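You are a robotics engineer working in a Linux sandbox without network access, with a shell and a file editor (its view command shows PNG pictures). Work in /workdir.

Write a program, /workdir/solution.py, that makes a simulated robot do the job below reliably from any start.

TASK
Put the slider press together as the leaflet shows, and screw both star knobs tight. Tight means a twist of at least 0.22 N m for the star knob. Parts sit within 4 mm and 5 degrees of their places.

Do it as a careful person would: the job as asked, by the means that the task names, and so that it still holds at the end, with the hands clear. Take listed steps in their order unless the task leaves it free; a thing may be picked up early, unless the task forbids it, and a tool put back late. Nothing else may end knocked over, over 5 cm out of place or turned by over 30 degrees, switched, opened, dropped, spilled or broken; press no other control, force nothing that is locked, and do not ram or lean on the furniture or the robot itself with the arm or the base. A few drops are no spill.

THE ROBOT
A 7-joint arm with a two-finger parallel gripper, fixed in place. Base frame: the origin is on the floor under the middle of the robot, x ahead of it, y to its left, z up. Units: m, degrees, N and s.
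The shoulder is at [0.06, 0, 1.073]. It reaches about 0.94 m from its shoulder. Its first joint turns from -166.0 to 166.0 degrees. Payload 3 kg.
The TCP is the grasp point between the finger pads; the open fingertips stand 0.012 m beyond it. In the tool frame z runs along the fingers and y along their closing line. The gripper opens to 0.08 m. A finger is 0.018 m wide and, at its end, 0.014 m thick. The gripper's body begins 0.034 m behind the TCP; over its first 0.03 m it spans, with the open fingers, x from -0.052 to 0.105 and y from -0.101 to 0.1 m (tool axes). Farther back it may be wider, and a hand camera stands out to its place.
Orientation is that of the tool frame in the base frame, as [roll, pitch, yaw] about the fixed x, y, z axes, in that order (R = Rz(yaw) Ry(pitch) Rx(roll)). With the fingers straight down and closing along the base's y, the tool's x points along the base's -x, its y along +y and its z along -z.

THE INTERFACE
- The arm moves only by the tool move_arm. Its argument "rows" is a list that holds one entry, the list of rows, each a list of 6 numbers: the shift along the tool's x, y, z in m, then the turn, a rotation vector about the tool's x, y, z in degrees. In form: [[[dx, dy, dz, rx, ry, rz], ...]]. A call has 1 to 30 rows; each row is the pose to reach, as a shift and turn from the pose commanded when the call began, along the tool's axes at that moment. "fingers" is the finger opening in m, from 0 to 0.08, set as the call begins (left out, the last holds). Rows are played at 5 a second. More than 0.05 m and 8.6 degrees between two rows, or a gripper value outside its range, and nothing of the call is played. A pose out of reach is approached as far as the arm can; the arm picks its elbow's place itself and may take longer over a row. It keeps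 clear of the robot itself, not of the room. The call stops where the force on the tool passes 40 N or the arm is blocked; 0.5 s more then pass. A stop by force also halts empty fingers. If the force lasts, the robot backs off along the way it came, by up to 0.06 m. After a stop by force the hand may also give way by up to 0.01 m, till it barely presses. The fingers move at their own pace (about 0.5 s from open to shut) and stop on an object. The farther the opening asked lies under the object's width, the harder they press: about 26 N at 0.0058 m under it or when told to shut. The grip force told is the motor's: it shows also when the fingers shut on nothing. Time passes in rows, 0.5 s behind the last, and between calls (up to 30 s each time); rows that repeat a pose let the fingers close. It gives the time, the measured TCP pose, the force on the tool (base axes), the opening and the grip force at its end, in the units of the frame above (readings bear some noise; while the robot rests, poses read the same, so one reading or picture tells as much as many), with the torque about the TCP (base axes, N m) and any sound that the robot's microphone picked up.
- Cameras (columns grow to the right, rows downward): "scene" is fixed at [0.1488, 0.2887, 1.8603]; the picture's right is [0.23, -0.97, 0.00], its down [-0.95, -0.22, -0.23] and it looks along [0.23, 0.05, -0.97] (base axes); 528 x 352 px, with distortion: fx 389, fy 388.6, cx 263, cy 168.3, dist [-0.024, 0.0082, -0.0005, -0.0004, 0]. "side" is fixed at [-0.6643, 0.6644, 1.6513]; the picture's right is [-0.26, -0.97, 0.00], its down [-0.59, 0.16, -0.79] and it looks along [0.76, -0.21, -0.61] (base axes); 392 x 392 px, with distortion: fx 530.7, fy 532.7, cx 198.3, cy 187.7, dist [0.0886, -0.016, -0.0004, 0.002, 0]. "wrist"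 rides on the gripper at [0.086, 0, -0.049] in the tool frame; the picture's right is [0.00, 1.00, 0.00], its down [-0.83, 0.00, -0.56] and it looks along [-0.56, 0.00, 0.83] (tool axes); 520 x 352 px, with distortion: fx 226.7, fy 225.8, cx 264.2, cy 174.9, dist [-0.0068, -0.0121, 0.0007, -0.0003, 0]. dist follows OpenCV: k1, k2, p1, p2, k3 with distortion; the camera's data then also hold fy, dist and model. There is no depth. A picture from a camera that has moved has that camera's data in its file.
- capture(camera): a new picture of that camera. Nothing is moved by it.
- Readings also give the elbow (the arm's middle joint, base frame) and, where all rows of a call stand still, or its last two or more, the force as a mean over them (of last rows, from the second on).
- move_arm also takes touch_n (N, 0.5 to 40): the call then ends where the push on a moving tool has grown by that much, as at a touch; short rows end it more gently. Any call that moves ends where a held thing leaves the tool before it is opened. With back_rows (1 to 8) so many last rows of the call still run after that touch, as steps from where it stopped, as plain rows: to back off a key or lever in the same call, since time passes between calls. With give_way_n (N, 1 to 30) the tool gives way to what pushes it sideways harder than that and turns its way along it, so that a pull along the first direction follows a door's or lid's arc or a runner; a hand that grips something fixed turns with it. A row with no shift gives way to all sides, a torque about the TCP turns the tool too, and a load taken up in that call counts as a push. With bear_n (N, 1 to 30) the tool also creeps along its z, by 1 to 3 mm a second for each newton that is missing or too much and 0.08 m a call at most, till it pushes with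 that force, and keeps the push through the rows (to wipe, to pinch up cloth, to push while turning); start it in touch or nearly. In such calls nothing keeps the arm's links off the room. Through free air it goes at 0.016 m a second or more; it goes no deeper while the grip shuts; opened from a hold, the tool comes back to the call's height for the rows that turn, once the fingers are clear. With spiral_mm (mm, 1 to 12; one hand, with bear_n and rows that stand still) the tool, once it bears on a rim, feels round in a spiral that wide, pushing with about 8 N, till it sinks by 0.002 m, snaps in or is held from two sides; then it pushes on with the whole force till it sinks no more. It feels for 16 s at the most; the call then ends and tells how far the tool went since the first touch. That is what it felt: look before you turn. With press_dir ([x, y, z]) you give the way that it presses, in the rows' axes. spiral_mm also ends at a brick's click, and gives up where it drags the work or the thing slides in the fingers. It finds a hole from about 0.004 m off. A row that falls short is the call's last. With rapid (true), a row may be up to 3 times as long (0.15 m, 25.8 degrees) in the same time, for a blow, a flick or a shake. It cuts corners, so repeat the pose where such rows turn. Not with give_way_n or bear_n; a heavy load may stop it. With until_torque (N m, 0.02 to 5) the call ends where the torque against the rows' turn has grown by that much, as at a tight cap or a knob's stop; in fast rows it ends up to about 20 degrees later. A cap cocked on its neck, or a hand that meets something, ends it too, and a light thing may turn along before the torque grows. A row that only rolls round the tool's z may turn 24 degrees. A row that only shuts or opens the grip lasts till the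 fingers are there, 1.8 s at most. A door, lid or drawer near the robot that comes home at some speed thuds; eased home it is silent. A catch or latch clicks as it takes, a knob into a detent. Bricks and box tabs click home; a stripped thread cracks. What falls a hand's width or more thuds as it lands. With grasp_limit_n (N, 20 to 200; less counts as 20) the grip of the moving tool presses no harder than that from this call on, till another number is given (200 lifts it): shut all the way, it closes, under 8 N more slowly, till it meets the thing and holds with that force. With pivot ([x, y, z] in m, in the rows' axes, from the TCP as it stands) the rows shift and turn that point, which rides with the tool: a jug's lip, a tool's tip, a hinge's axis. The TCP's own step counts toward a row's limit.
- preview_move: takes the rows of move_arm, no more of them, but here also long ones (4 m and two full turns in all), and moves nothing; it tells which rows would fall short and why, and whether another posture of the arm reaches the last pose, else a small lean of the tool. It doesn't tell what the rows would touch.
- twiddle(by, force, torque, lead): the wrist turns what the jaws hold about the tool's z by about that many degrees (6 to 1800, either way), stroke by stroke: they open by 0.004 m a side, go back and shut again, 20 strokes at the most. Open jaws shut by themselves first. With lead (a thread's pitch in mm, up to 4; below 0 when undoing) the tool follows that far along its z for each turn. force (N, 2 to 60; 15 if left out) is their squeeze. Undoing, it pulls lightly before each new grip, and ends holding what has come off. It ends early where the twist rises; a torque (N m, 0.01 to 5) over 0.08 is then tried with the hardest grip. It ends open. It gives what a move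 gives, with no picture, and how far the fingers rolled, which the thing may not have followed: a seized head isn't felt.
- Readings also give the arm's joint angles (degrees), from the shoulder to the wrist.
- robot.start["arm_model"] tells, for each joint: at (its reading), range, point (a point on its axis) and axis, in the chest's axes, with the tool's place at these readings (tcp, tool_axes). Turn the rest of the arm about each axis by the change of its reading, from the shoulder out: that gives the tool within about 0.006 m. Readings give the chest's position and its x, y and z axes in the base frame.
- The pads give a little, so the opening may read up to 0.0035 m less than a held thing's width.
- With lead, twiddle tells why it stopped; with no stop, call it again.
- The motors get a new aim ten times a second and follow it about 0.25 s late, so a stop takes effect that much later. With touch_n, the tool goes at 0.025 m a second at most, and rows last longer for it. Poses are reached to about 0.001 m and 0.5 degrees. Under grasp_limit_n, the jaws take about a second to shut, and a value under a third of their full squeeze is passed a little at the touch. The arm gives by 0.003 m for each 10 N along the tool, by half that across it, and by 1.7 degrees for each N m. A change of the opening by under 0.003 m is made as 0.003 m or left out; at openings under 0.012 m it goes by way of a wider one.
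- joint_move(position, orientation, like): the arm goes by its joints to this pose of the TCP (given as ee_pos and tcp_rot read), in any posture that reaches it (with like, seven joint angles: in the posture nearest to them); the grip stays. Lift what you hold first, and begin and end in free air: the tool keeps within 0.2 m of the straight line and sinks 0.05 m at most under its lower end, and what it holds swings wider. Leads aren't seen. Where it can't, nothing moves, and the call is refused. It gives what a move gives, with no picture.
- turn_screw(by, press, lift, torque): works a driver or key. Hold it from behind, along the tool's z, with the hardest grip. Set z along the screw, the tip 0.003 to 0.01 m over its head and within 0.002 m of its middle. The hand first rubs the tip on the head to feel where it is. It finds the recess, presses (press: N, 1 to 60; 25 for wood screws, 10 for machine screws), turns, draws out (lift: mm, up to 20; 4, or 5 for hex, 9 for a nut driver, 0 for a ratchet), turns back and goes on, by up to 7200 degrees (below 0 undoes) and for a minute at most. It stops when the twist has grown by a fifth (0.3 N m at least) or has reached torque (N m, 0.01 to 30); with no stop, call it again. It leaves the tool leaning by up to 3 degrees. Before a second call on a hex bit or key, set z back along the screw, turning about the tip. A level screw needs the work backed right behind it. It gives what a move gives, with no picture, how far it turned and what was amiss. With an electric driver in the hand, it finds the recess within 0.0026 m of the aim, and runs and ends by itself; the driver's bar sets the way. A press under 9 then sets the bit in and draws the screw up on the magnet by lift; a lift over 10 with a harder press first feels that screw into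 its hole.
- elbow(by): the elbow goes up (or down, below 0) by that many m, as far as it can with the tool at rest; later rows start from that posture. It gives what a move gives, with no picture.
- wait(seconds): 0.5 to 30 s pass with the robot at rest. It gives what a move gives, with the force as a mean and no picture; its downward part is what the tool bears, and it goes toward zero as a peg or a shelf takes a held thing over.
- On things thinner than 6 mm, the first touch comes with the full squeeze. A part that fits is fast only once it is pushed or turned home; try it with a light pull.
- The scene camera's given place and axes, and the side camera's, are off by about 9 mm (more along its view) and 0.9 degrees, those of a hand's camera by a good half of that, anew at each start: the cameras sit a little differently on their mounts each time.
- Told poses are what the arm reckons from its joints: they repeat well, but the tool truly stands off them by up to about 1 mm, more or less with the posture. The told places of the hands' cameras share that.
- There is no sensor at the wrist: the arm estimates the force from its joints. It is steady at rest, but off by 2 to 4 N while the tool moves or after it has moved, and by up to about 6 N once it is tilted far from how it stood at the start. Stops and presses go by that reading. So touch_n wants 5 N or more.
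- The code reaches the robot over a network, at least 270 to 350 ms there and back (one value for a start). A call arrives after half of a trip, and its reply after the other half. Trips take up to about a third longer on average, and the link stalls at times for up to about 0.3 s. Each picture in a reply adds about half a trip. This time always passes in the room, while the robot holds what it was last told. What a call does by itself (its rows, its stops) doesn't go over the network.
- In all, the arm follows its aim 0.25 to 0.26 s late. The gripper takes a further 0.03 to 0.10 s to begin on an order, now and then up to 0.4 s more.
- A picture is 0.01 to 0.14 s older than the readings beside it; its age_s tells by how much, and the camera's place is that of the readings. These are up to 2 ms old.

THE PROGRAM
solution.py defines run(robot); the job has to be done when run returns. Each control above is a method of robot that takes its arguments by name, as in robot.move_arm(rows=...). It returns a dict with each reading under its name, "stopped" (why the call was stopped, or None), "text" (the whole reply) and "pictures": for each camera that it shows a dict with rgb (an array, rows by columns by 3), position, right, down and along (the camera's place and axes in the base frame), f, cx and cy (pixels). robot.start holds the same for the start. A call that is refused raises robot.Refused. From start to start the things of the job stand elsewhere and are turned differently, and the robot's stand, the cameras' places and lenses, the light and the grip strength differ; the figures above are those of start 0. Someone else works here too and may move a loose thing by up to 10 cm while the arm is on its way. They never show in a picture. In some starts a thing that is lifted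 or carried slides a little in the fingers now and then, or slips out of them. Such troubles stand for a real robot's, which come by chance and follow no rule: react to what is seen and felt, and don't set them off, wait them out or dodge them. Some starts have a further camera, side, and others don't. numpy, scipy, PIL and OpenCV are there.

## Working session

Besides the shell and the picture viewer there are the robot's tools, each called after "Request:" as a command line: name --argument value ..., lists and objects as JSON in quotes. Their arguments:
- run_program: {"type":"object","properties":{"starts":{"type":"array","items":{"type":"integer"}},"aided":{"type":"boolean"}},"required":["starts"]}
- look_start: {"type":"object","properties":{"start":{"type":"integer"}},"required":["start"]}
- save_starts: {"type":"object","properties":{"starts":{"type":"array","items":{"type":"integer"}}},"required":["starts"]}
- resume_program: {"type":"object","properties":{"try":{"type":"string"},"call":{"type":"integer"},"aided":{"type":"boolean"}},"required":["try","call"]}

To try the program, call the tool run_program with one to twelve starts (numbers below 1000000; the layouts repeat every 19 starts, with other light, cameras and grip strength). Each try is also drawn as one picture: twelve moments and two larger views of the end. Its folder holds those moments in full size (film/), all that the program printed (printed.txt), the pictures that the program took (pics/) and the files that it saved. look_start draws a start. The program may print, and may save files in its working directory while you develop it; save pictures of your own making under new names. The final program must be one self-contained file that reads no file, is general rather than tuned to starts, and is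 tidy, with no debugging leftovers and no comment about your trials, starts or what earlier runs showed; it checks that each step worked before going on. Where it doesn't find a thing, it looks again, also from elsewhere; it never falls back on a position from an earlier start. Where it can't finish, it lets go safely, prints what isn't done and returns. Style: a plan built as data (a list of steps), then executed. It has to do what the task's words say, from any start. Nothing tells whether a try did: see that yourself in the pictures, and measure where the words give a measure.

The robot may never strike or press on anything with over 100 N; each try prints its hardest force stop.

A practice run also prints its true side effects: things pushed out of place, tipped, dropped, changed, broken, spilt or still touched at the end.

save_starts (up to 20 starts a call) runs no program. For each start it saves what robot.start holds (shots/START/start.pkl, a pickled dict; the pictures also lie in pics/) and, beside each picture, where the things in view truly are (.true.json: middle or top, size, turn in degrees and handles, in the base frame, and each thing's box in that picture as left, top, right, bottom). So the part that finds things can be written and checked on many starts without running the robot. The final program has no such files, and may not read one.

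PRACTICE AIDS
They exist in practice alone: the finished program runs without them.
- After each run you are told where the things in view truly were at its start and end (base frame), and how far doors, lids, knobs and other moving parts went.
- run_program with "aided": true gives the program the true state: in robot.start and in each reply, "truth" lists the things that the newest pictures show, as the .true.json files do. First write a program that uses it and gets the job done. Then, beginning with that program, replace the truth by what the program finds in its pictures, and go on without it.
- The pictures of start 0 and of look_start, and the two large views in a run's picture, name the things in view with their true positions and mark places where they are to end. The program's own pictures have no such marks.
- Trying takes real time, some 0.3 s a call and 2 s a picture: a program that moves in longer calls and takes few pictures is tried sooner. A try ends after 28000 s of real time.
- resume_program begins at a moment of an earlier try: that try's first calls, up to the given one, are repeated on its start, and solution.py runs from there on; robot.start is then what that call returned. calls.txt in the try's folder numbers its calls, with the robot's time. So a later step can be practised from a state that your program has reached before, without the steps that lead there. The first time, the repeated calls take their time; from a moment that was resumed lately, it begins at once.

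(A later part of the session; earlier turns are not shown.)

View /workdir/v/a.png

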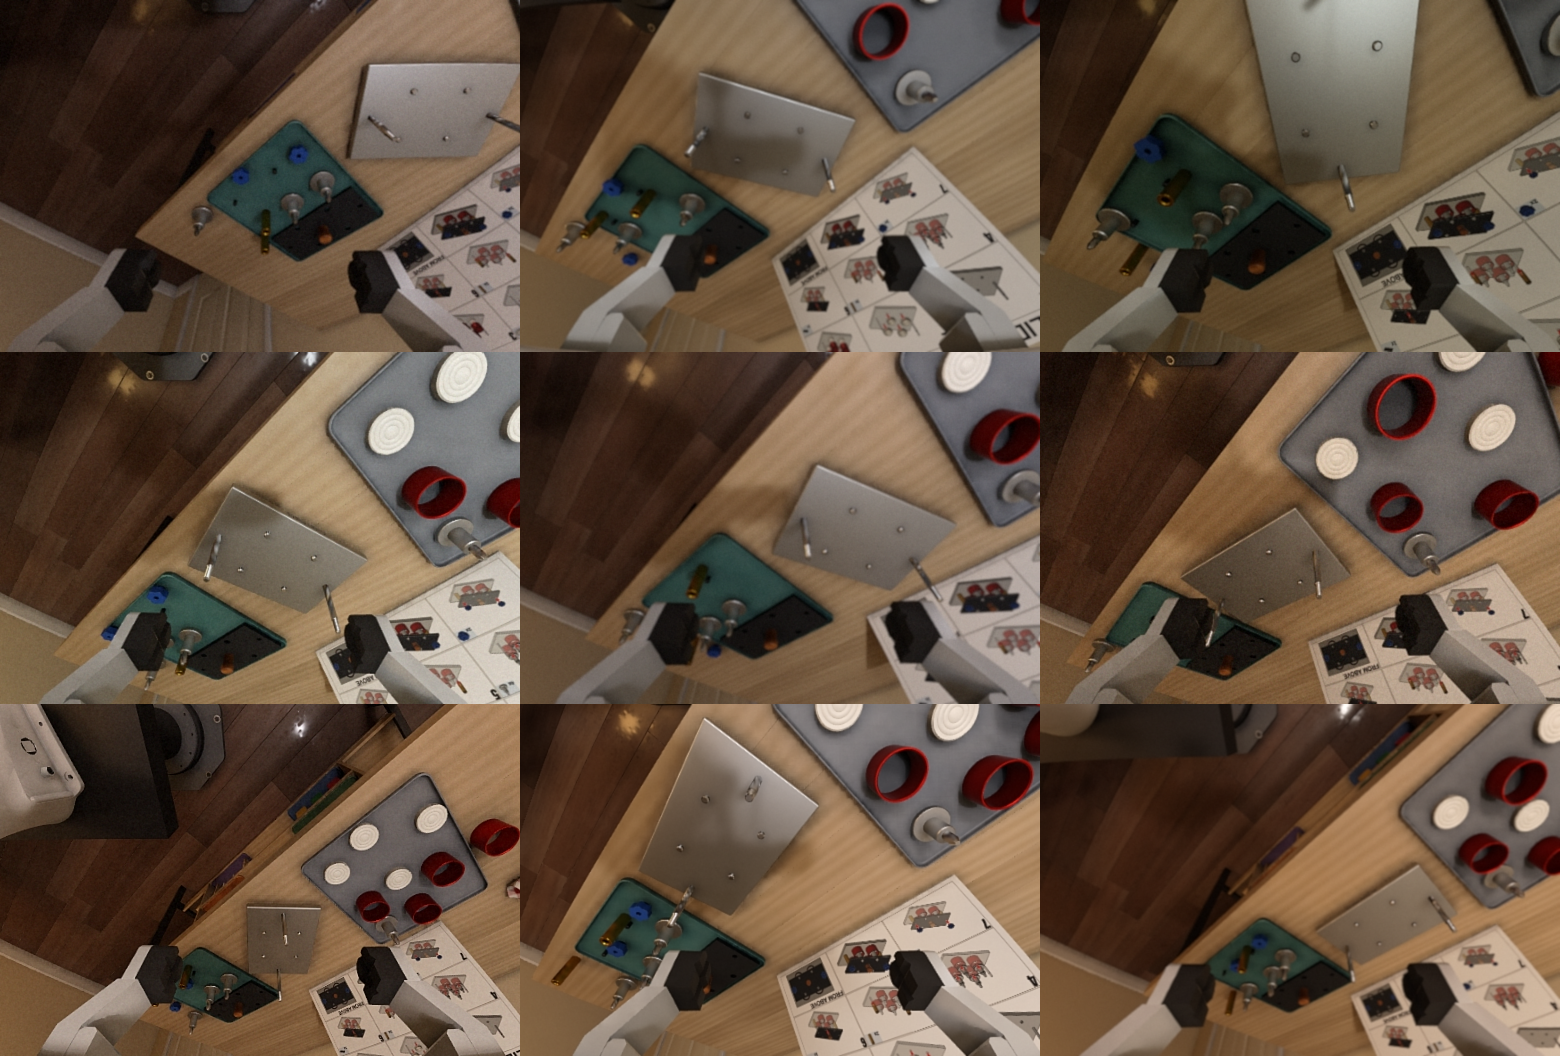

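```bash
cd /workdir; cat > lib0.py <<'EOF'
import numpy as np, cv2, pickle
from scipy.spatial.transform import Rotation as Rot
def ray(p,uv):
    K=np.array([[p['f'],0,p['cx']],[0,p.get('fy',p['f']),p['cy']],[0,0,1]])
    n=cv2.undistortPoints(np.array(uv,float).reshape(-1,1,2),K,np.array(p.get('dist',[0]*5),float)).reshape(-1,2)
    return n[:,:1]*np.array(p['right'])+n[:,1:]*np.array(p['down'])+np.array(p['along'])
def onz(p,uv,z):
    d=ray(p,uv); o=np.array(p['position'])
    return o+d*((z-o[2])/d[:,2])[:,None]
def tri(ps,uvs):
    A=np.zeros((3,3));b=np.zeros(3)
    for p,uv in zip(ps,uvs):
        d=ray(p,uv)[0];d/=np.linalg.norm(d);M=np.eye(3)-np.outer(d,d);A+=M;b+=M@np.array(p['position'])
    return np.linalg.solve(A,b)
EOF
python3 -c "
from lib0 import *
d=pickle.load(open('shots/0/start.pkl','rb'))
p=d['pictures']['scene']
print(onz(p,[[423/3,420/3],[790/3,245/3]],0.74))
print(tri([p,d['pictures']['side']],[[255/3,177/3],[0,100]]), tri([p,d['pictures']['side']],[[710/3,-5],[115,57]]))
print(onz(p,[[265/3,1005/3],[1440/3,285/3]],0.74))
print(onz(p,[[1076/3,436/3],[1134/3,328/3]],0.76))
"
```

```text
[[0.41411937 0.72950445 0.74      ]
 [0.68505007 0.41322441 0.74      ]]
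[0.50361738 0.80658365 1.0519211 ] [0.78063582 0.51245978 1.00725006]
[[-0.14749464  0.70428374  0.74      ]
 [ 0.79726912 -0.25704495  0.74      ]]
[[0.54040076 0.08986246 0.76      ]
 [0.66631379 0.05211305 0.76      ]]
```

```bash
cd /workdir; cat > mot.py <<'EOF'
import numpy as np, cv2, pickle, time
from scipy.spatial.transform import Rotation as Rot
class Arm:
    def __init__(s,robot):
        s.r=robot; s.last=robot.start
    def pose(s):
        return np.array(s.last['ee_pos']),Rot.from_euler('xyz',s.last['tcp_rot'],degrees=True)
    def go(s,p,R,step=0.04,**kw):
        for _ in range(5):
            p0,R0=s.pose()
            d=R0.inv().apply(np.array(p)-p0); w=np.degrees((R0.inv()*R).as_rotvec())
            n=int(max(1,np.ceil(np.linalg.norm(d)/step),np.ceil(np.linalg.norm(w)/8)))
            rows=[list(np.r_[d,w]*k/n) for k in range(1,min(n,30)+1)]
            s.last=s.r.move_arm(rows=[rows],**kw)
            if n<=30 or s.last['stopped']: break
        return s.last
def down(az,tilt=0):
    "camera looks toward azimuth az"
    return Rot.from_euler('z',az,degrees=True)*Rot.from_euler('y',-tilt,degrees=True)*Rot.from_euler('xyz',[180,0,180],degrees=True)
def campose(target,az,tilt,dist):
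    R=down(az,tilt)
    c=np.array(target)-dist*R.apply([-0.56,0,0.83])
    return c-R.apply([0.086,0,-0.049]),R
EOF
cat mot.py > solution.py; cat >> solution.py <<'EOF'
def run(robot):
    a=Arm(robot)
    print([m for m in dir(robot) if not m.startswith('_')])
    r=a.go([0.42,0.3,1.05],down(40))
    print(r['text']); print(r.keys(), list(r['pictures']))
    b0=np.array([0.414,0.7295,0.74]);b1=np.array([0.685,0.413,0.74]);up=np.array([0.085,0.075,0.275])
    def P(u,v): return b0+(b1-b0)*u+up*v
    for u,v,d in [(0.5,0.5,0.26),(0.2,0.68,0.15),(0.5,0.68,0.15),(0.8,0.68,0.15),(0.8,0.4,0.15),(0.5,0.4,0.15),(0.2,0.4,0.15),(0.2,0.25,0.16),(0.5,0.27,0.16),(0.8,0.25,0.16)]:
        p,R=campose(P(u,v),40,28,d)
        r=a.go(p,R); print(u,v,np.round(p,3),r['ee_pos'],r['stopped'],list(r['pictures']))
        c=robot.capture(camera='wrist')
    print(c['text'],c.keys())
EOF
```

```text
(no output)
```

Request:
run_program --starts '[0]'

```text
start 0: the program ran to its end; ended at 26 s after 21 calls; force stops 0; side effects: none; picture: runs/003_start0/film.png
truly, at the start (base frame, m): press base middle [0.497, 0.385, 0.793], turned -140.0 degrees; floor disc middle [0.072, 0.673, 0.746], turned 72.0 degrees; mould ring middle [0.19, 0.668, 0.763], turned -45.0 degrees; patty punch middle [0.38, 0.623, 0.778], turned -45.0 degrees; floor disc middle [0.235, 0.479, 0.75], turned -45.0 degrees; mould ring middle [0.308, 0.551, 0.763], turned -45.0 degrees; patty punch middle [0.601, 0.183, 0.778], turned -117.0 degrees; floor disc middle [0.261, 0.619, 0.75], turned 19.0 degrees; mould ring middle [0.262, 0.74, 0.763], turned -45.0 degrees; patty punch middle [0.675, 0.15, 0.778], turned -42.0 degrees; floor disc middle [0.141, 0.594, 0.75], turned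 69.0 degrees; mould ring middle [0.321, 0.682, 0.763], turned -45.0 degrees; patty punch middle [0.752, 0.092, 0.778], turned -28.0 degrees; pressure plate middle [0.75, 0.234, 0.767], turned -42.0 degrees; spacer sleeve middle [0.581, 0.093, 0.775], turned -121.0 degrees; spacer sleeve middle [0.717, 0.016, 0.775], turned 100.0 degrees
truly, at the end (base frame, m): press base middle [0.497, 0.385, 0.793], turned -140.0 degrees; floor disc middle [0.072, 0.673, 0.746], turned 72.0 degrees; mould ring middle [0.19, 0.668, 0.763], turned -45.0 degrees; patty punch middle [0.38, 0.623, 0.778], turned -45.0 degrees; floor disc middle [0.235, 0.479, 0.75], turned -45.0 degrees; mould ring middle [0.308, 0.551, 0.763], turned -45.0 degrees; patty punch middle [0.601, 0.183, 0.778], turned -117.0 degrees; floor disc middle [0.261, 0.619, 0.75], turned 19.0 degrees; mould ring middle [0.262, 0.74, 0.763], turned -45.0 degrees; patty punch middle [0.675, 0.15, 0.778], turned -42.0 degrees; floor disc middle [0.141, 0.594, 0.75], turned 69.0 degrees; mould ring middle [0.321, 0.682, 0.763], turned -45.0 degrees; patty punch middle [0.752, 0.092, 0.778], turned -28.0 degrees; pressure plate middle [0.75, 0.234, 0.767], turned -42.0 degrees; spacer sleeve middle [0.581, 0.093, 0.775], turned -121.0 degrees; spacer sleeve middle [0.717, 0.016, 0.775], turned 100.0 degrees
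['Refused', 'start']
time: 2.6
ee_pos: [0.4194, 0.3003, 1.0505]
tcp_rot: [180.0, 0.1, -139.7]
contact_force: [-1.7, -0.2, -0.2]
ft_torque: [0.13, -0.16, -0.01]
grip_width: 0.0801
gripper_force: 0.1
joint angles: [18.7, -13.0, 20.4, 135.5, 5.4, 56.8, -4.5]
elbow: [0.0551, 0.0289, 1.398]
joints allow a turn about the tool's z of: [160.0, -210.0]
chest position: [0.0001, 0.0001, 1.073]
chest axes: [[1.0, 0.0001, 0.0001], [-0.0001, 1.0, 0.0], [-0.0001, 0.0, 1.0]]
dict_keys(['stopped', 'text', 'time', 'ee_pos', 'tcp_rot', 'contact_force', 'ft_torque', 'grip_width', 'gripper_force', 'joint angles', 'elbow', "joints allow a turn about the tool's z of", 'chest position', 'chest axes', 'pictures']) []
0.5 0.5 [0.492 0.525 0.997] [0.4933, 0.5236, 0.9963] None []
0.2 0.68 [0.5   0.696 0.995] [0.4999, 0.6953, 0.9942] None []
0.5 0.68 [0.582 0.601 0.995] [0.5811, 0.6014, 0.9944] None []
0.8 0.68 [0.663 0.506 0.995] [0.6627, 0.5057, 0.995] None []
0.8 0.4 [0.639 0.485 0.918] [0.64, 0.4839, 0.9178] None []
0.5 0.4 [0.558 0.58  0.918] [0.5572, 0.5807, 0.9178] None []
0.2 0.4 [0.476 0.675 0.918] [0.4768, 0.6732, 0.9173] None []
0.2 0.25 [0.457 0.658 0.881] [0.4573, 0.6581, 0.882] None []
0.5 0.27 [0.54  0.564 0.887] [0.5395, 0.5651, 0.8855] None []
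0.8 0.25 [0.619 0.468 0.881] [0.619, 0.4672, 0.8813] None []
taken dict_keys(['stopped', 'text', 'taken', 'pictures'])
```

```bash
cd /workdir; ls -R runs/003_start0; cat runs/003_start0/calls.txt | cut -c1-200 | head; cat > mont.py <<'EOF'
import sys,cv2,numpy as np
def mont(files,out,cols=3,scale=1.0,rot=False,crop=None,label=True):
    ims=[]
    for f in files:
        im=cv2.imread(f) if isinstance(f,str) else f
        if crop: im=im[crop[1]:crop[3],crop[0]:crop[2]]
        if rot: im=im[::-1,::-1]
        im=cv2.resize(im,None,fx=scale,fy=scale,interpolation=cv2.INTER_CUBIC)
        if label and isinstance(f,str): cv2.putText(im,f.split('/')[-1][:-4],(3,14),0,0.5,(0,255,255),1)
        ims.append(im)
    h=max(i.shape[0] for i in ims);w=max(i.shape[1] for i in ims)
    ims=[cv2.copyMakeBorder(i,0,h-i.shape[0],0,w-i.shape[1],0) for i in ims]
    while len(ims)%cols: ims.append(ims[0]*0)
    cv2.imwrite(out,np.vstack([np.hstack(ims[i:i+cols]) for i in range(0,len(ims),cols)]))
EOF
python3 -c "
from mont import *;import glob
f=sorted(glob.glob('runs/003_start0/pics/*wrist.png'));print(f)
mont(f[-10:-6],'v/a.png',2,1.6,True)
mont(f[-6:],'v/b.png',2,1.6,True)
"
```

```text
runs/003_start0:
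calls.txt
film
film.png
pics
printed.txt
solution.py

runs/003_start0/film:
00_0s.png
01_0s.png
02_6s.png
03_6s.png
04_12s.png
05_12s.png
06_18s.png
07_18s.png
08_25s.png
09_25s.png
10_26s.png
11_26s.png

runs/003_start0/pics:
000_scene.json
000_scene.png
000_side.json
000_side.png
000_wrist.json
000_wrist.png
004_wrist.json
004_wrist.png
006_wrist.json
006_wrist.png
008_wrist.json
008_wrist.png
011_wrist.json
011_wrist.png
013_wrist.json
013_wrist.png
015_wrist.json
015_wrist.png
018_wrist.json
018_wrist.png
020_wrist.json
020_wrist.png
022_wrist.json
022_wrist.png
025_wrist.json
025_wrist.png
1 2.6 s move_arm
2 5.6 s move_arm
3 5.9 s capture
4 8.0 s move_arm
5 8.3 s capture
6 10.1 s move_arm
7 10.4 s capture
8 12.1 s move_arm
9 12.4 s capture
10 14.0 s move_arm
['runs/003_start0/pics/000_wrist.png', 'runs/003_start0/pics/004_wrist.png', 'runs/003_start0/pics/006_wrist.png', 'runs/003_start0/pics/008_wrist.png', 'runs/003_start0/pics/011_wrist.png', 'runs/003_start0/pics/013_wrist.png', 'runs/003_start0/pics/015_wrist.png', 'runs/003_start0/pics/018_wrist.png', 'runs/003_start0/pics/020_wrist.png', 'runs/003_start0/pics/022_wrist.png', 'runs/003_start0/pics/025_wrist.png']
```

View /workdir/v/a.png

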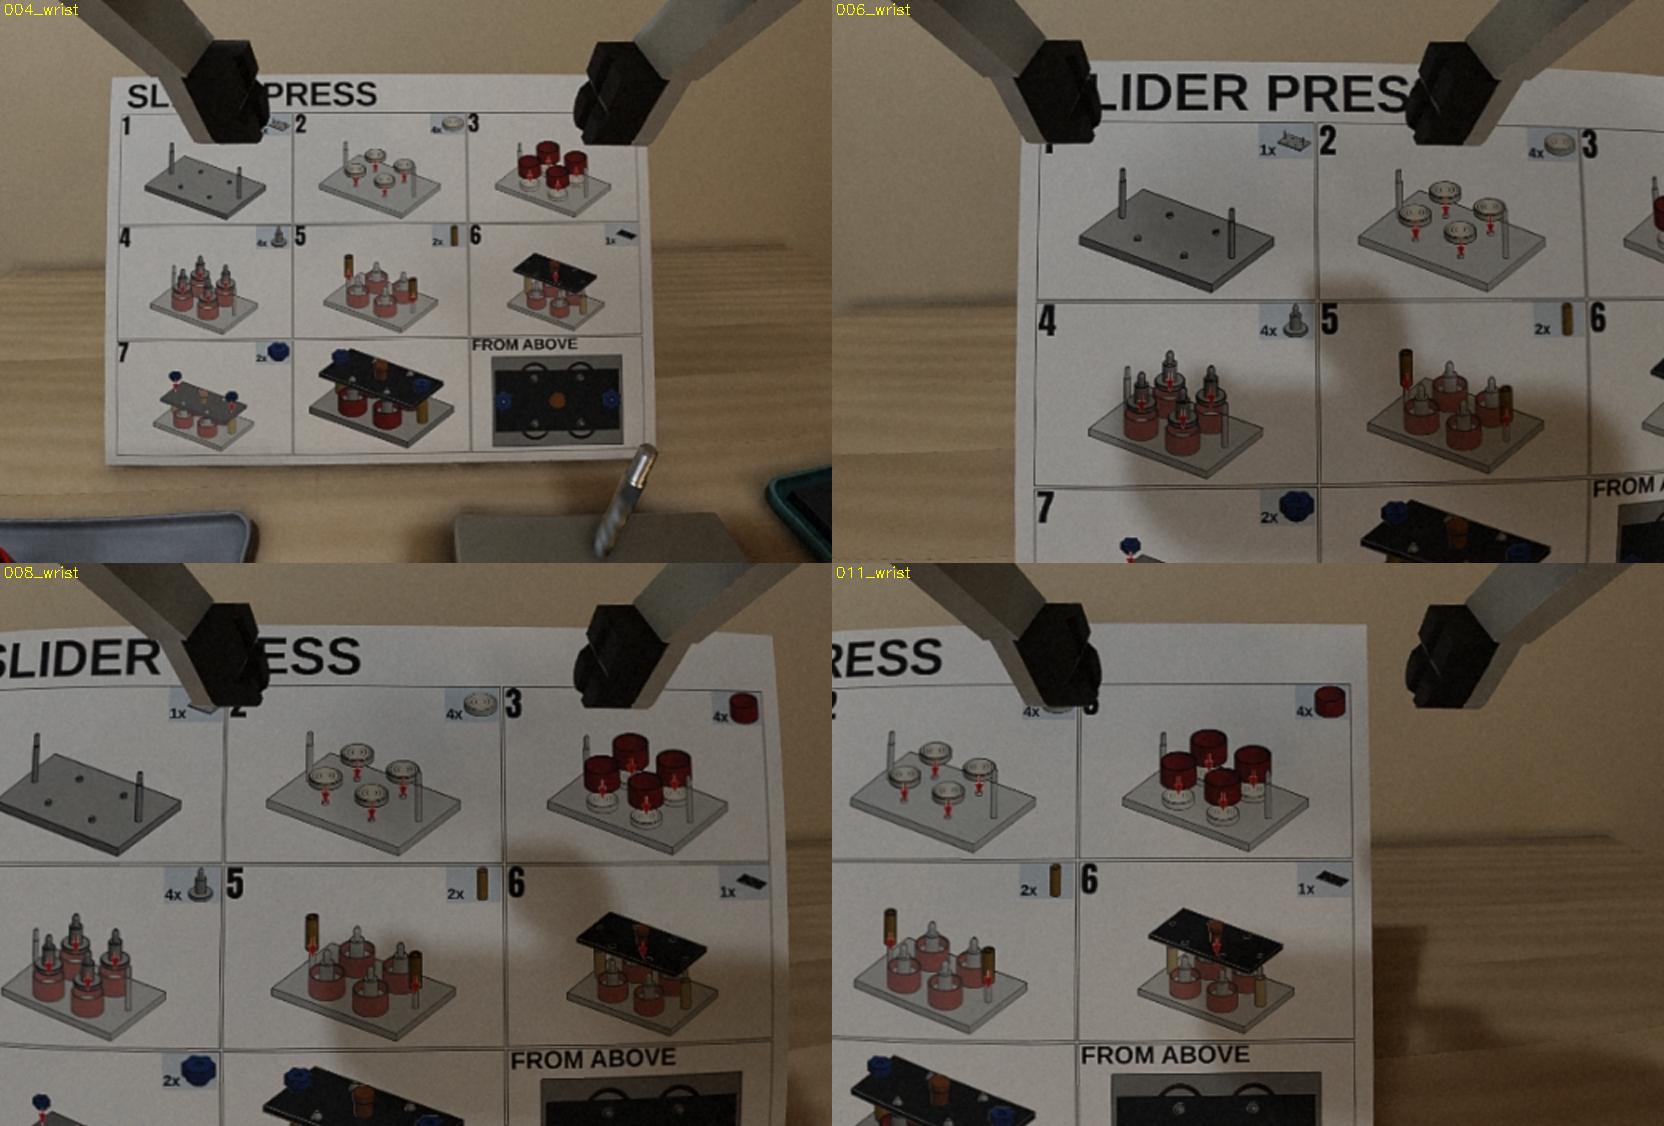

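View /workdir/v/b.png

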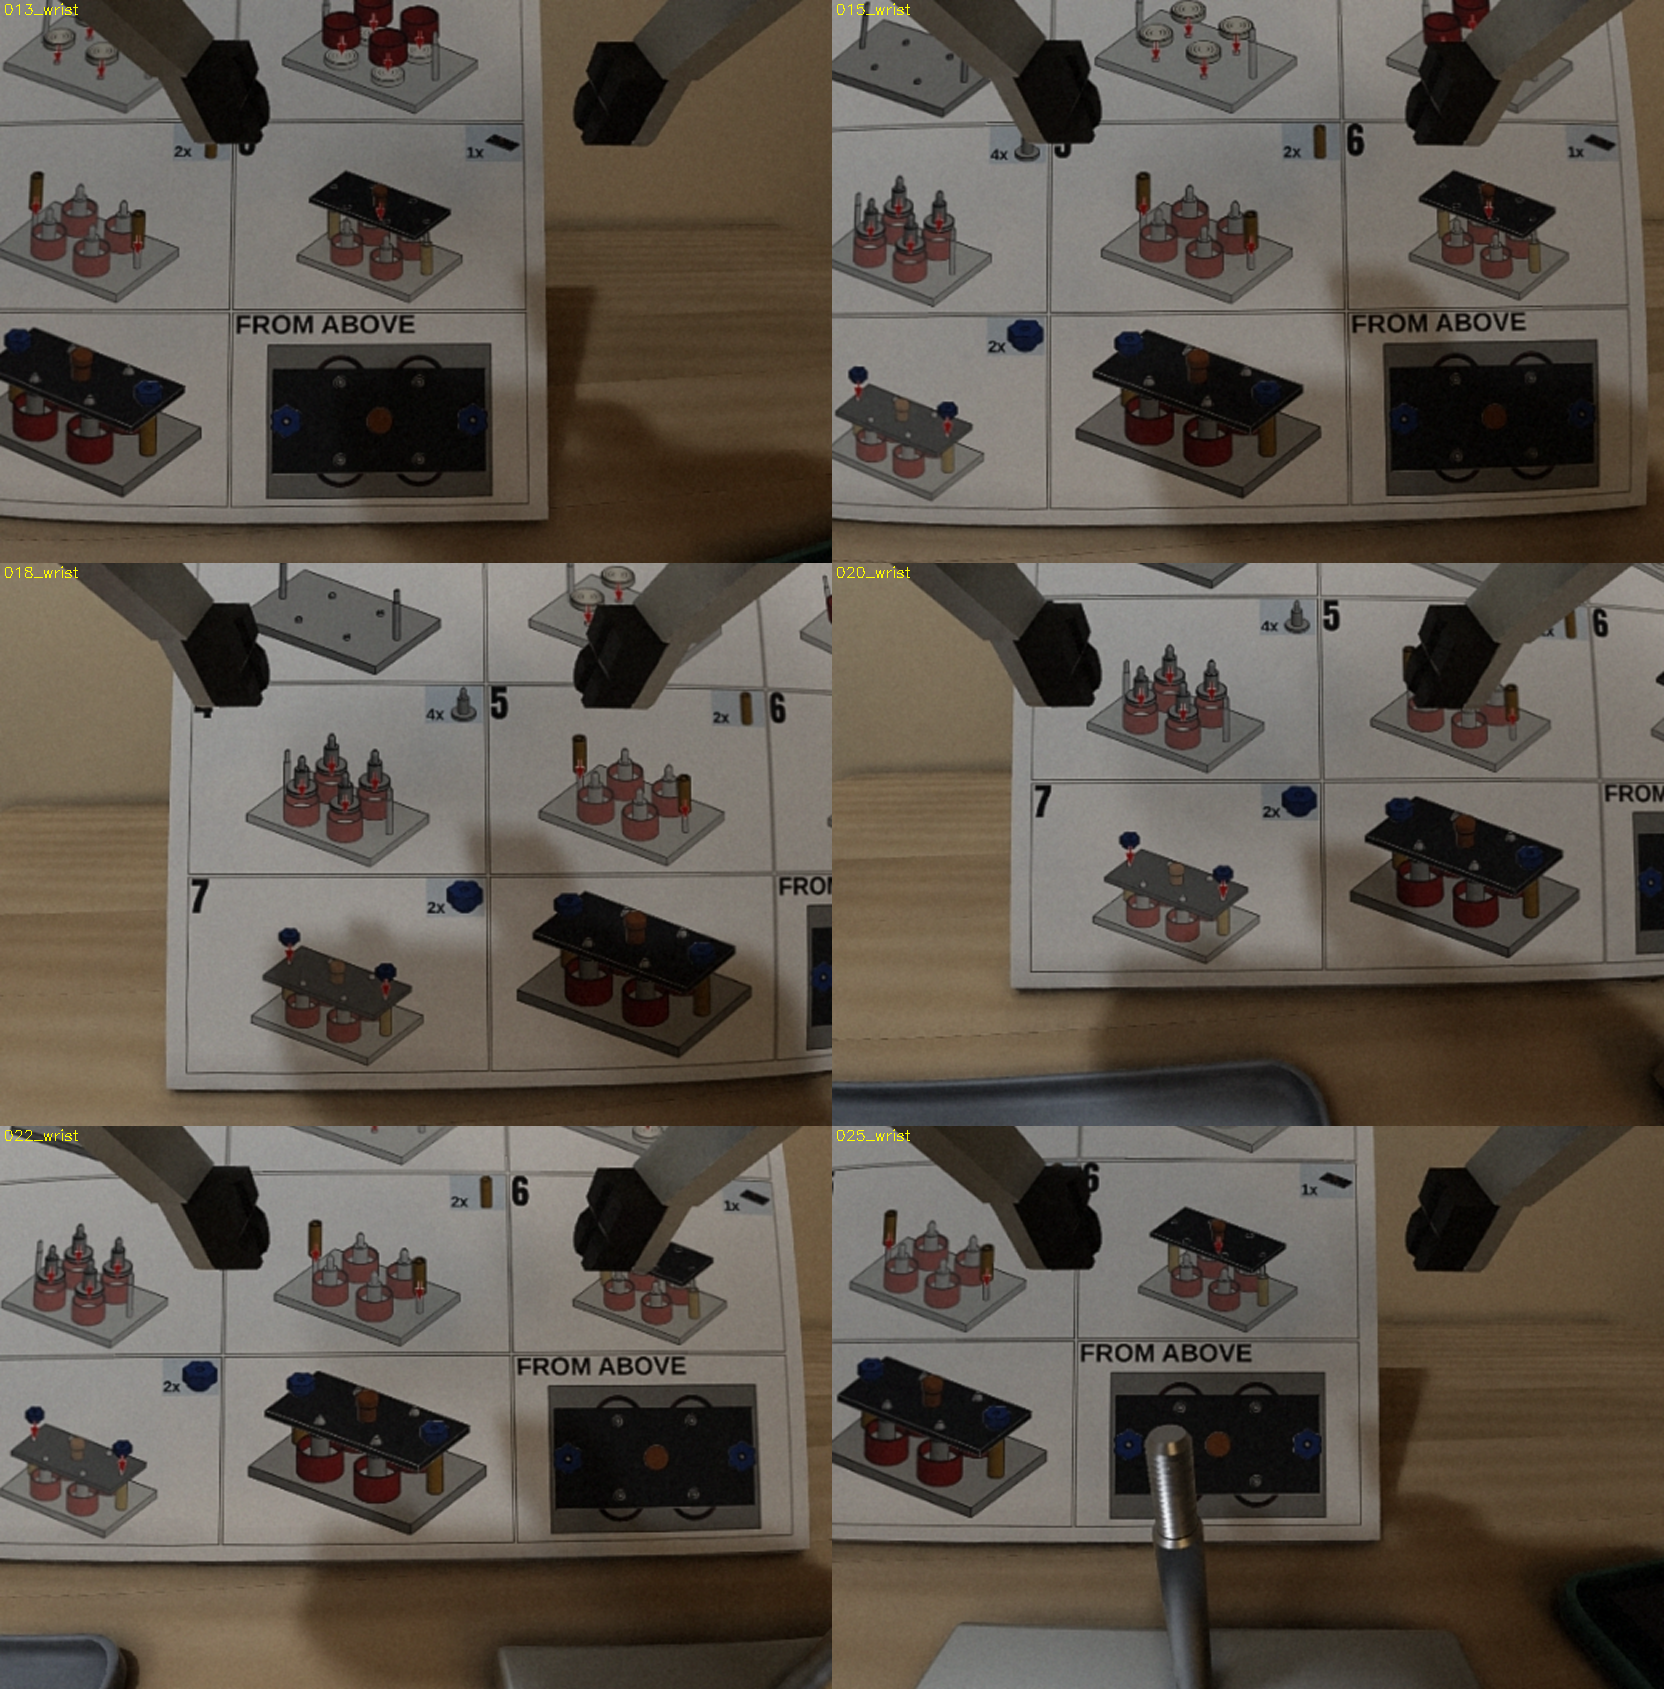

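```bash
cd /workdir; cat mot.py > solution.py; cat >> solution.py <<'EOF'
def run(robot):
    a=Arm(robot)
    print(robot.start['truth'] if 'truth' in robot.start else None)
    log=[]
    def shot(tag,t,az,tilt,d):
        p,R=campose(t,az,tilt,d)
        cur=a.pose()[0]
        r=a.go(p,R)
        r=a.last=robot.wait(seconds=0.5)
        c=robot.capture(camera='wrist')
        print(tag,az,tilt,d,np.round(p,3),r['ee_pos'],r['stopped'],r['joint angles'])
        log.append(dict(tag=tag,ee=r['ee_pos'],rot=r['tcp_rot'],j=r['joint angles'],pic=c['pictures']['wrist']))
    a.go([0.42,0.3,1.0],down(40))
    B=[0.497,0.385,0.755]
    for az,tilt,d in [(40,0,0.25),(40,-25,0.25),(0,-15,0.25),(-50,0,0.25),(-50,-25,0.22),(-90,-15,0.25),(0,0,0.25),(85,-10,0.25),(130,0,0.25),(130,-25,0.22),(170,-15,0.25),(90,0,0.3),(40,20,0.3)]:
        shot('base',B,az,tilt,d)
    a.go([0.3,0.5,1.0],down(70))
    for tag,t in [('disc',[0.235,0.479,0.756]),('ring',[0.308,0.551,0.77]),('punch',[0.38,0.623,0.78])]:
        for az,tilt,d in [(70,0,0.16),(130,0,0.16),(70,-25,0.16)]:
            shot(tag,t,az,tilt,d)
    a.go([0.45,0.35,1.0],down(40))
    a.go([0.55,0.1,1.0],down(20))
    for tag,t in [('knob',[0.540,0.090,0.765]),('sleeve',[0.581,0.093,0.79]),('punch',[0.601,0.183,0.78]),('plate',[0.75,0.234,0.76])]:
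        for az,tilt,d in [(45,0,0.16),(-25,0,0.16),(45,-25,0.17)]:
            shot(tag,t,az,tilt,d)
    pickle.dump(log,open('log.pkl','wb'))
EOF
```

```text
(no output)
```

Request:
run_program --starts '[0]' --aided true

```text
start 0: the program ran to its end; ended at 150 s after 106 calls; force stops 0; side effects: none; picture: runs/004_start0/film.png
truly, at the start (base frame, m): press base middle [0.497, 0.385, 0.793], turned -140.0 degrees; floor disc middle [0.072, 0.673, 0.746], turned 72.0 degrees; mould ring middle [0.19, 0.668, 0.763], turned -45.0 degrees; patty punch middle [0.38, 0.623, 0.778], turned -45.0 degrees; floor disc middle [0.235, 0.479, 0.75], turned -45.0 degrees; mould ring middle [0.308, 0.551, 0.763], turned -45.0 degrees; patty punch middle [0.601, 0.183, 0.778], turned -117.0 degrees; floor disc middle [0.261, 0.619, 0.75], turned 19.0 degrees; mould ring middle [0.262, 0.74, 0.763], turned -45.0 degrees; patty punch middle [0.675, 0.15, 0.778], turned -42.0 degrees; floor disc middle [0.141, 0.594, 0.75], turned 69.0 degrees; mould ring middle [0.321, 0.682, 0.763], turned -45.0 degrees; patty punch middle [0.752, 0.092, 0.778], turned -28.0 degrees; pressure plate middle [0.75, 0.234, 0.767], turned -42.0 degrees; spacer sleeve middle [0.581, 0.093, 0.775], turned -121.0 degrees; spacer sleeve middle [0.717, 0.016, 0.775], turned 100.0 degrees
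truly, at the end (base frame, m): press base middle [0.497, 0.385, 0.793], turned -140.0 degrees; floor disc middle [0.072, 0.673, 0.746], turned 72.0 degrees; mould ring middle [0.19, 0.668, 0.763], turned -45.0 degrees; patty punch middle [0.38, 0.623, 0.778], turned -45.0 degrees; floor disc middle [0.235, 0.479, 0.75], turned -45.0 degrees; mould ring middle [0.308, 0.551, 0.763], turned -45.0 degrees; patty punch middle [0.601, 0.183, 0.778], turned -117.0 degrees; floor disc middle [0.261, 0.619, 0.75], turned 19.0 degrees; mould ring middle [0.262, 0.74, 0.763], turned -45.0 degrees; patty punch middle [0.675, 0.15, 0.778], turned -42.0 degrees; floor disc middle [0.141, 0.594, 0.75], turned 69.0 degrees; mould ring middle [0.321, 0.682, 0.763], turned -45.0 degrees; patty punch middle [0.752, 0.092, 0.778], turned -28.0 degrees; pressure plate middle [0.75, 0.234, 0.767], turned -42.0 degrees; spacer sleeve middle [0.581, 0.093, 0.775], turned -121.0 degrees; spacer sleeve middle [0.717, 0.016, 0.775], turned 100.0 degrees
 [0.4969, 0.3035, 0.9549] None [10.5, 6.8, 24.5, 129.3, -4.1, 44.6, -52.6]
base 40 20 0.3 [0.386 0.292 0.915] [0.3852, 0.2931, 0.9153] None [13.6, -6.4, 32.2, 161.0, 14.9, 4.8, -8.4]
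disc 70 0 0.16 [0.234 0.476 0.84 ] [0.2335, 0.4761, 0.8395] None [31.4, 21.5, 36.0, 135.1, -25.5, 29.7, 18.1]
disc 130 0 0.16 [0.237 0.476 0.84 ] [0.2378, 0.4765, 0.8397] None [19.0, 26.4, 47.4, 133.7, -36.6, 33.2, -35.0]
disc 70 -25 0.16 [0.246 0.509 0.833] [0.2453, 0.5089, 0.8335] None [39.1, 37.7, 34.0, 106.9, -20.8, 68.3, 14.2]
ring 70 0 0.16 [0.307 0.548 0.854] [0.3074, 0.5484, 0.854] None [33.4, 31.9, 33.2, 115.1, -26.4, 40.4, 12.9]
ring 130 0 0.16 [0.31  0.548 0.854] [0.3103, 0.5476, 0.8535] None [23.1, 36.9, 44.2, 113.9, -36.9, 44.3, -40.5]
ring 70 -25 0.16 [0.319 0.581 0.847] [0.3185, 0.581, 0.8477] None [44.9, 50.3, 29.6, 79.7, -22.3, 81.4, 8.4]
punch 70 0 0.16 [0.379 0.62  0.864] [0.3787, 0.6205, 0.8643] None [38.3, 44.6, 30.1, 90.3, -26.4, 52.2, 7.5]
punch 130 0 0.16 [0.382 0.62  0.864] [0.3823, 0.6196, 0.8631] None [30.6, 49.0, 40.2, 89.2, -36.5, 55.4, -47.4]
punch 70 -25 0.16 [0.391 0.653 0.857] [0.3892, 0.648, 0.8585] None [57.9, 76.7, 25.2, 25.1, -27.2, 101.7, -11.4]
knob 45 0 0.16 [0.537 0.087 0.849] [0.5377, 0.0874, 0.8488] None [1.0, 13.3, 8.8, 140.3, -4.9, 26.6, -31.2]
knob -25 0 0.16 [0.537 0.092 0.849] [0.537, 0.0916, 0.8485] None [12.1, 13.1, -1.1, 140.4, 0.4, 26.5, 35.6]
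knob 45 -25 0.17 [0.562 0.112 0.852] [0.5615, 0.1119, 0.8523] None [10.6, 24.9, 5.8, 117.0, -16.2, 61.7, -17.7]
sleeve 45 0 0.16 [0.578 0.09  0.874] [0.5788, 0.0906, 0.8736] None [0.7, 15.0, 8.9, 132.0, -4.0, 33.5, -32.5]
sleeve -25 0 0.16 [0.578 0.095 0.874] [0.5775, 0.0944, 0.8733] None [11.1, 14.7, -0.7, 132.4, 0.3, 32.9, 34.9]
sleeve 45 -25 0.17 [0.603 0.115 0.877] [0.6026, 0.1141, 0.8784] None [9.7, 27.7, 6.3, 107.5, -15.8, 67.9, -19.9]
punch 45 0 0.16 [0.598 0.18  0.864] [0.598, 0.1808, 0.8632] None [6.9, 21.9, 11.6, 123.3, -7.5, 35.8, -21.2]
punch -25 0 0.16 [0.598 0.185 0.864] [0.5977, 0.1843, 0.8635] None [18.9, 21.3, 0.0, 123.6, 0.1, 34.9, 43.8]
punch 45 -25 0.17 [0.623 0.205 0.867] [0.623, 0.2048, 0.8675] None [15.6, 36.6, 8.5, 94.3, -14.5, 73.4, -14.2]
plate 45 0 0.16 [0.747 0.231 0.844] [0.7471, 0.2313, 0.8438] None [10.2, 47.5, 10.9, 81.9, -10.2, 51.7, -21.1]
plate -25 0 0.16 [0.747 0.236 0.844] [0.7468, 0.2359, 0.844] None [20.4, 47.1, -1.8, 81.8, 1.8, 51.2, 42.9]
plate 45 -25 0.17 [0.772 0.256 0.847] [0.7636, 0.2487, 0.8462] None [19.7, 75.7, 2.9, 26.8, -6.5, 93.9, 1.3]
```

```bash
cd /workdir; head -c 600 runs/004_start0/printed.txt; ls runs/004_start0; python3 -c "
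from mont import *;import glob
f=sorted(glob.glob('runs/004_start0/pics/*wrist.png'))[1:];print(len(f))
mont(f[:12],'v/a.png',3,1,True)
mont(f[13:22],'v/b.png',3,2.5,True,(160,70,370,280))
mont(f[22:31],'v/c.png',3,2.5,True,(160,70,370,280))
mont(f[31:],'v/d.png',2,1.6,True)
"
```

```text
[{'name': 'press base', 'centre': [0.497, 0.385, 0.793], 'size': [0.25, 0.17, 0.107], 'yaw': -140.0, 'tilt': 0, 'foot_top_z': [0.74, 0.847]}, {'name': 'floor disc', 'centre': [0.072, 0.673, 0.746], 'size': [0.052, 0.052, 0.012], 'yaw': 72.0, 'tilt': 0, 'foot_top_z': [0.74, 0.752]}, {'name': 'mould ring', 'centre': [0.19, 0.668, 0.763], 'size': [0.06, 0.06, 0.038], 'yaw': -45.0, 'tilt': 0, 'foot_top_z': [0.744, 0.782]}, {'name': 'patty punch', 'centre': [0.38, 0.623, 0.778], 'size': [0.052, 0.052, 0.069], 'yaw': -45.0, 'tilt': 0, 'foot_top_z': [0.744, 0.813]}, {'name': 'floor disc', 'centre': [calls.txt
film
film.png
log.pkl
pics
printed.txt
solution.py
34
```

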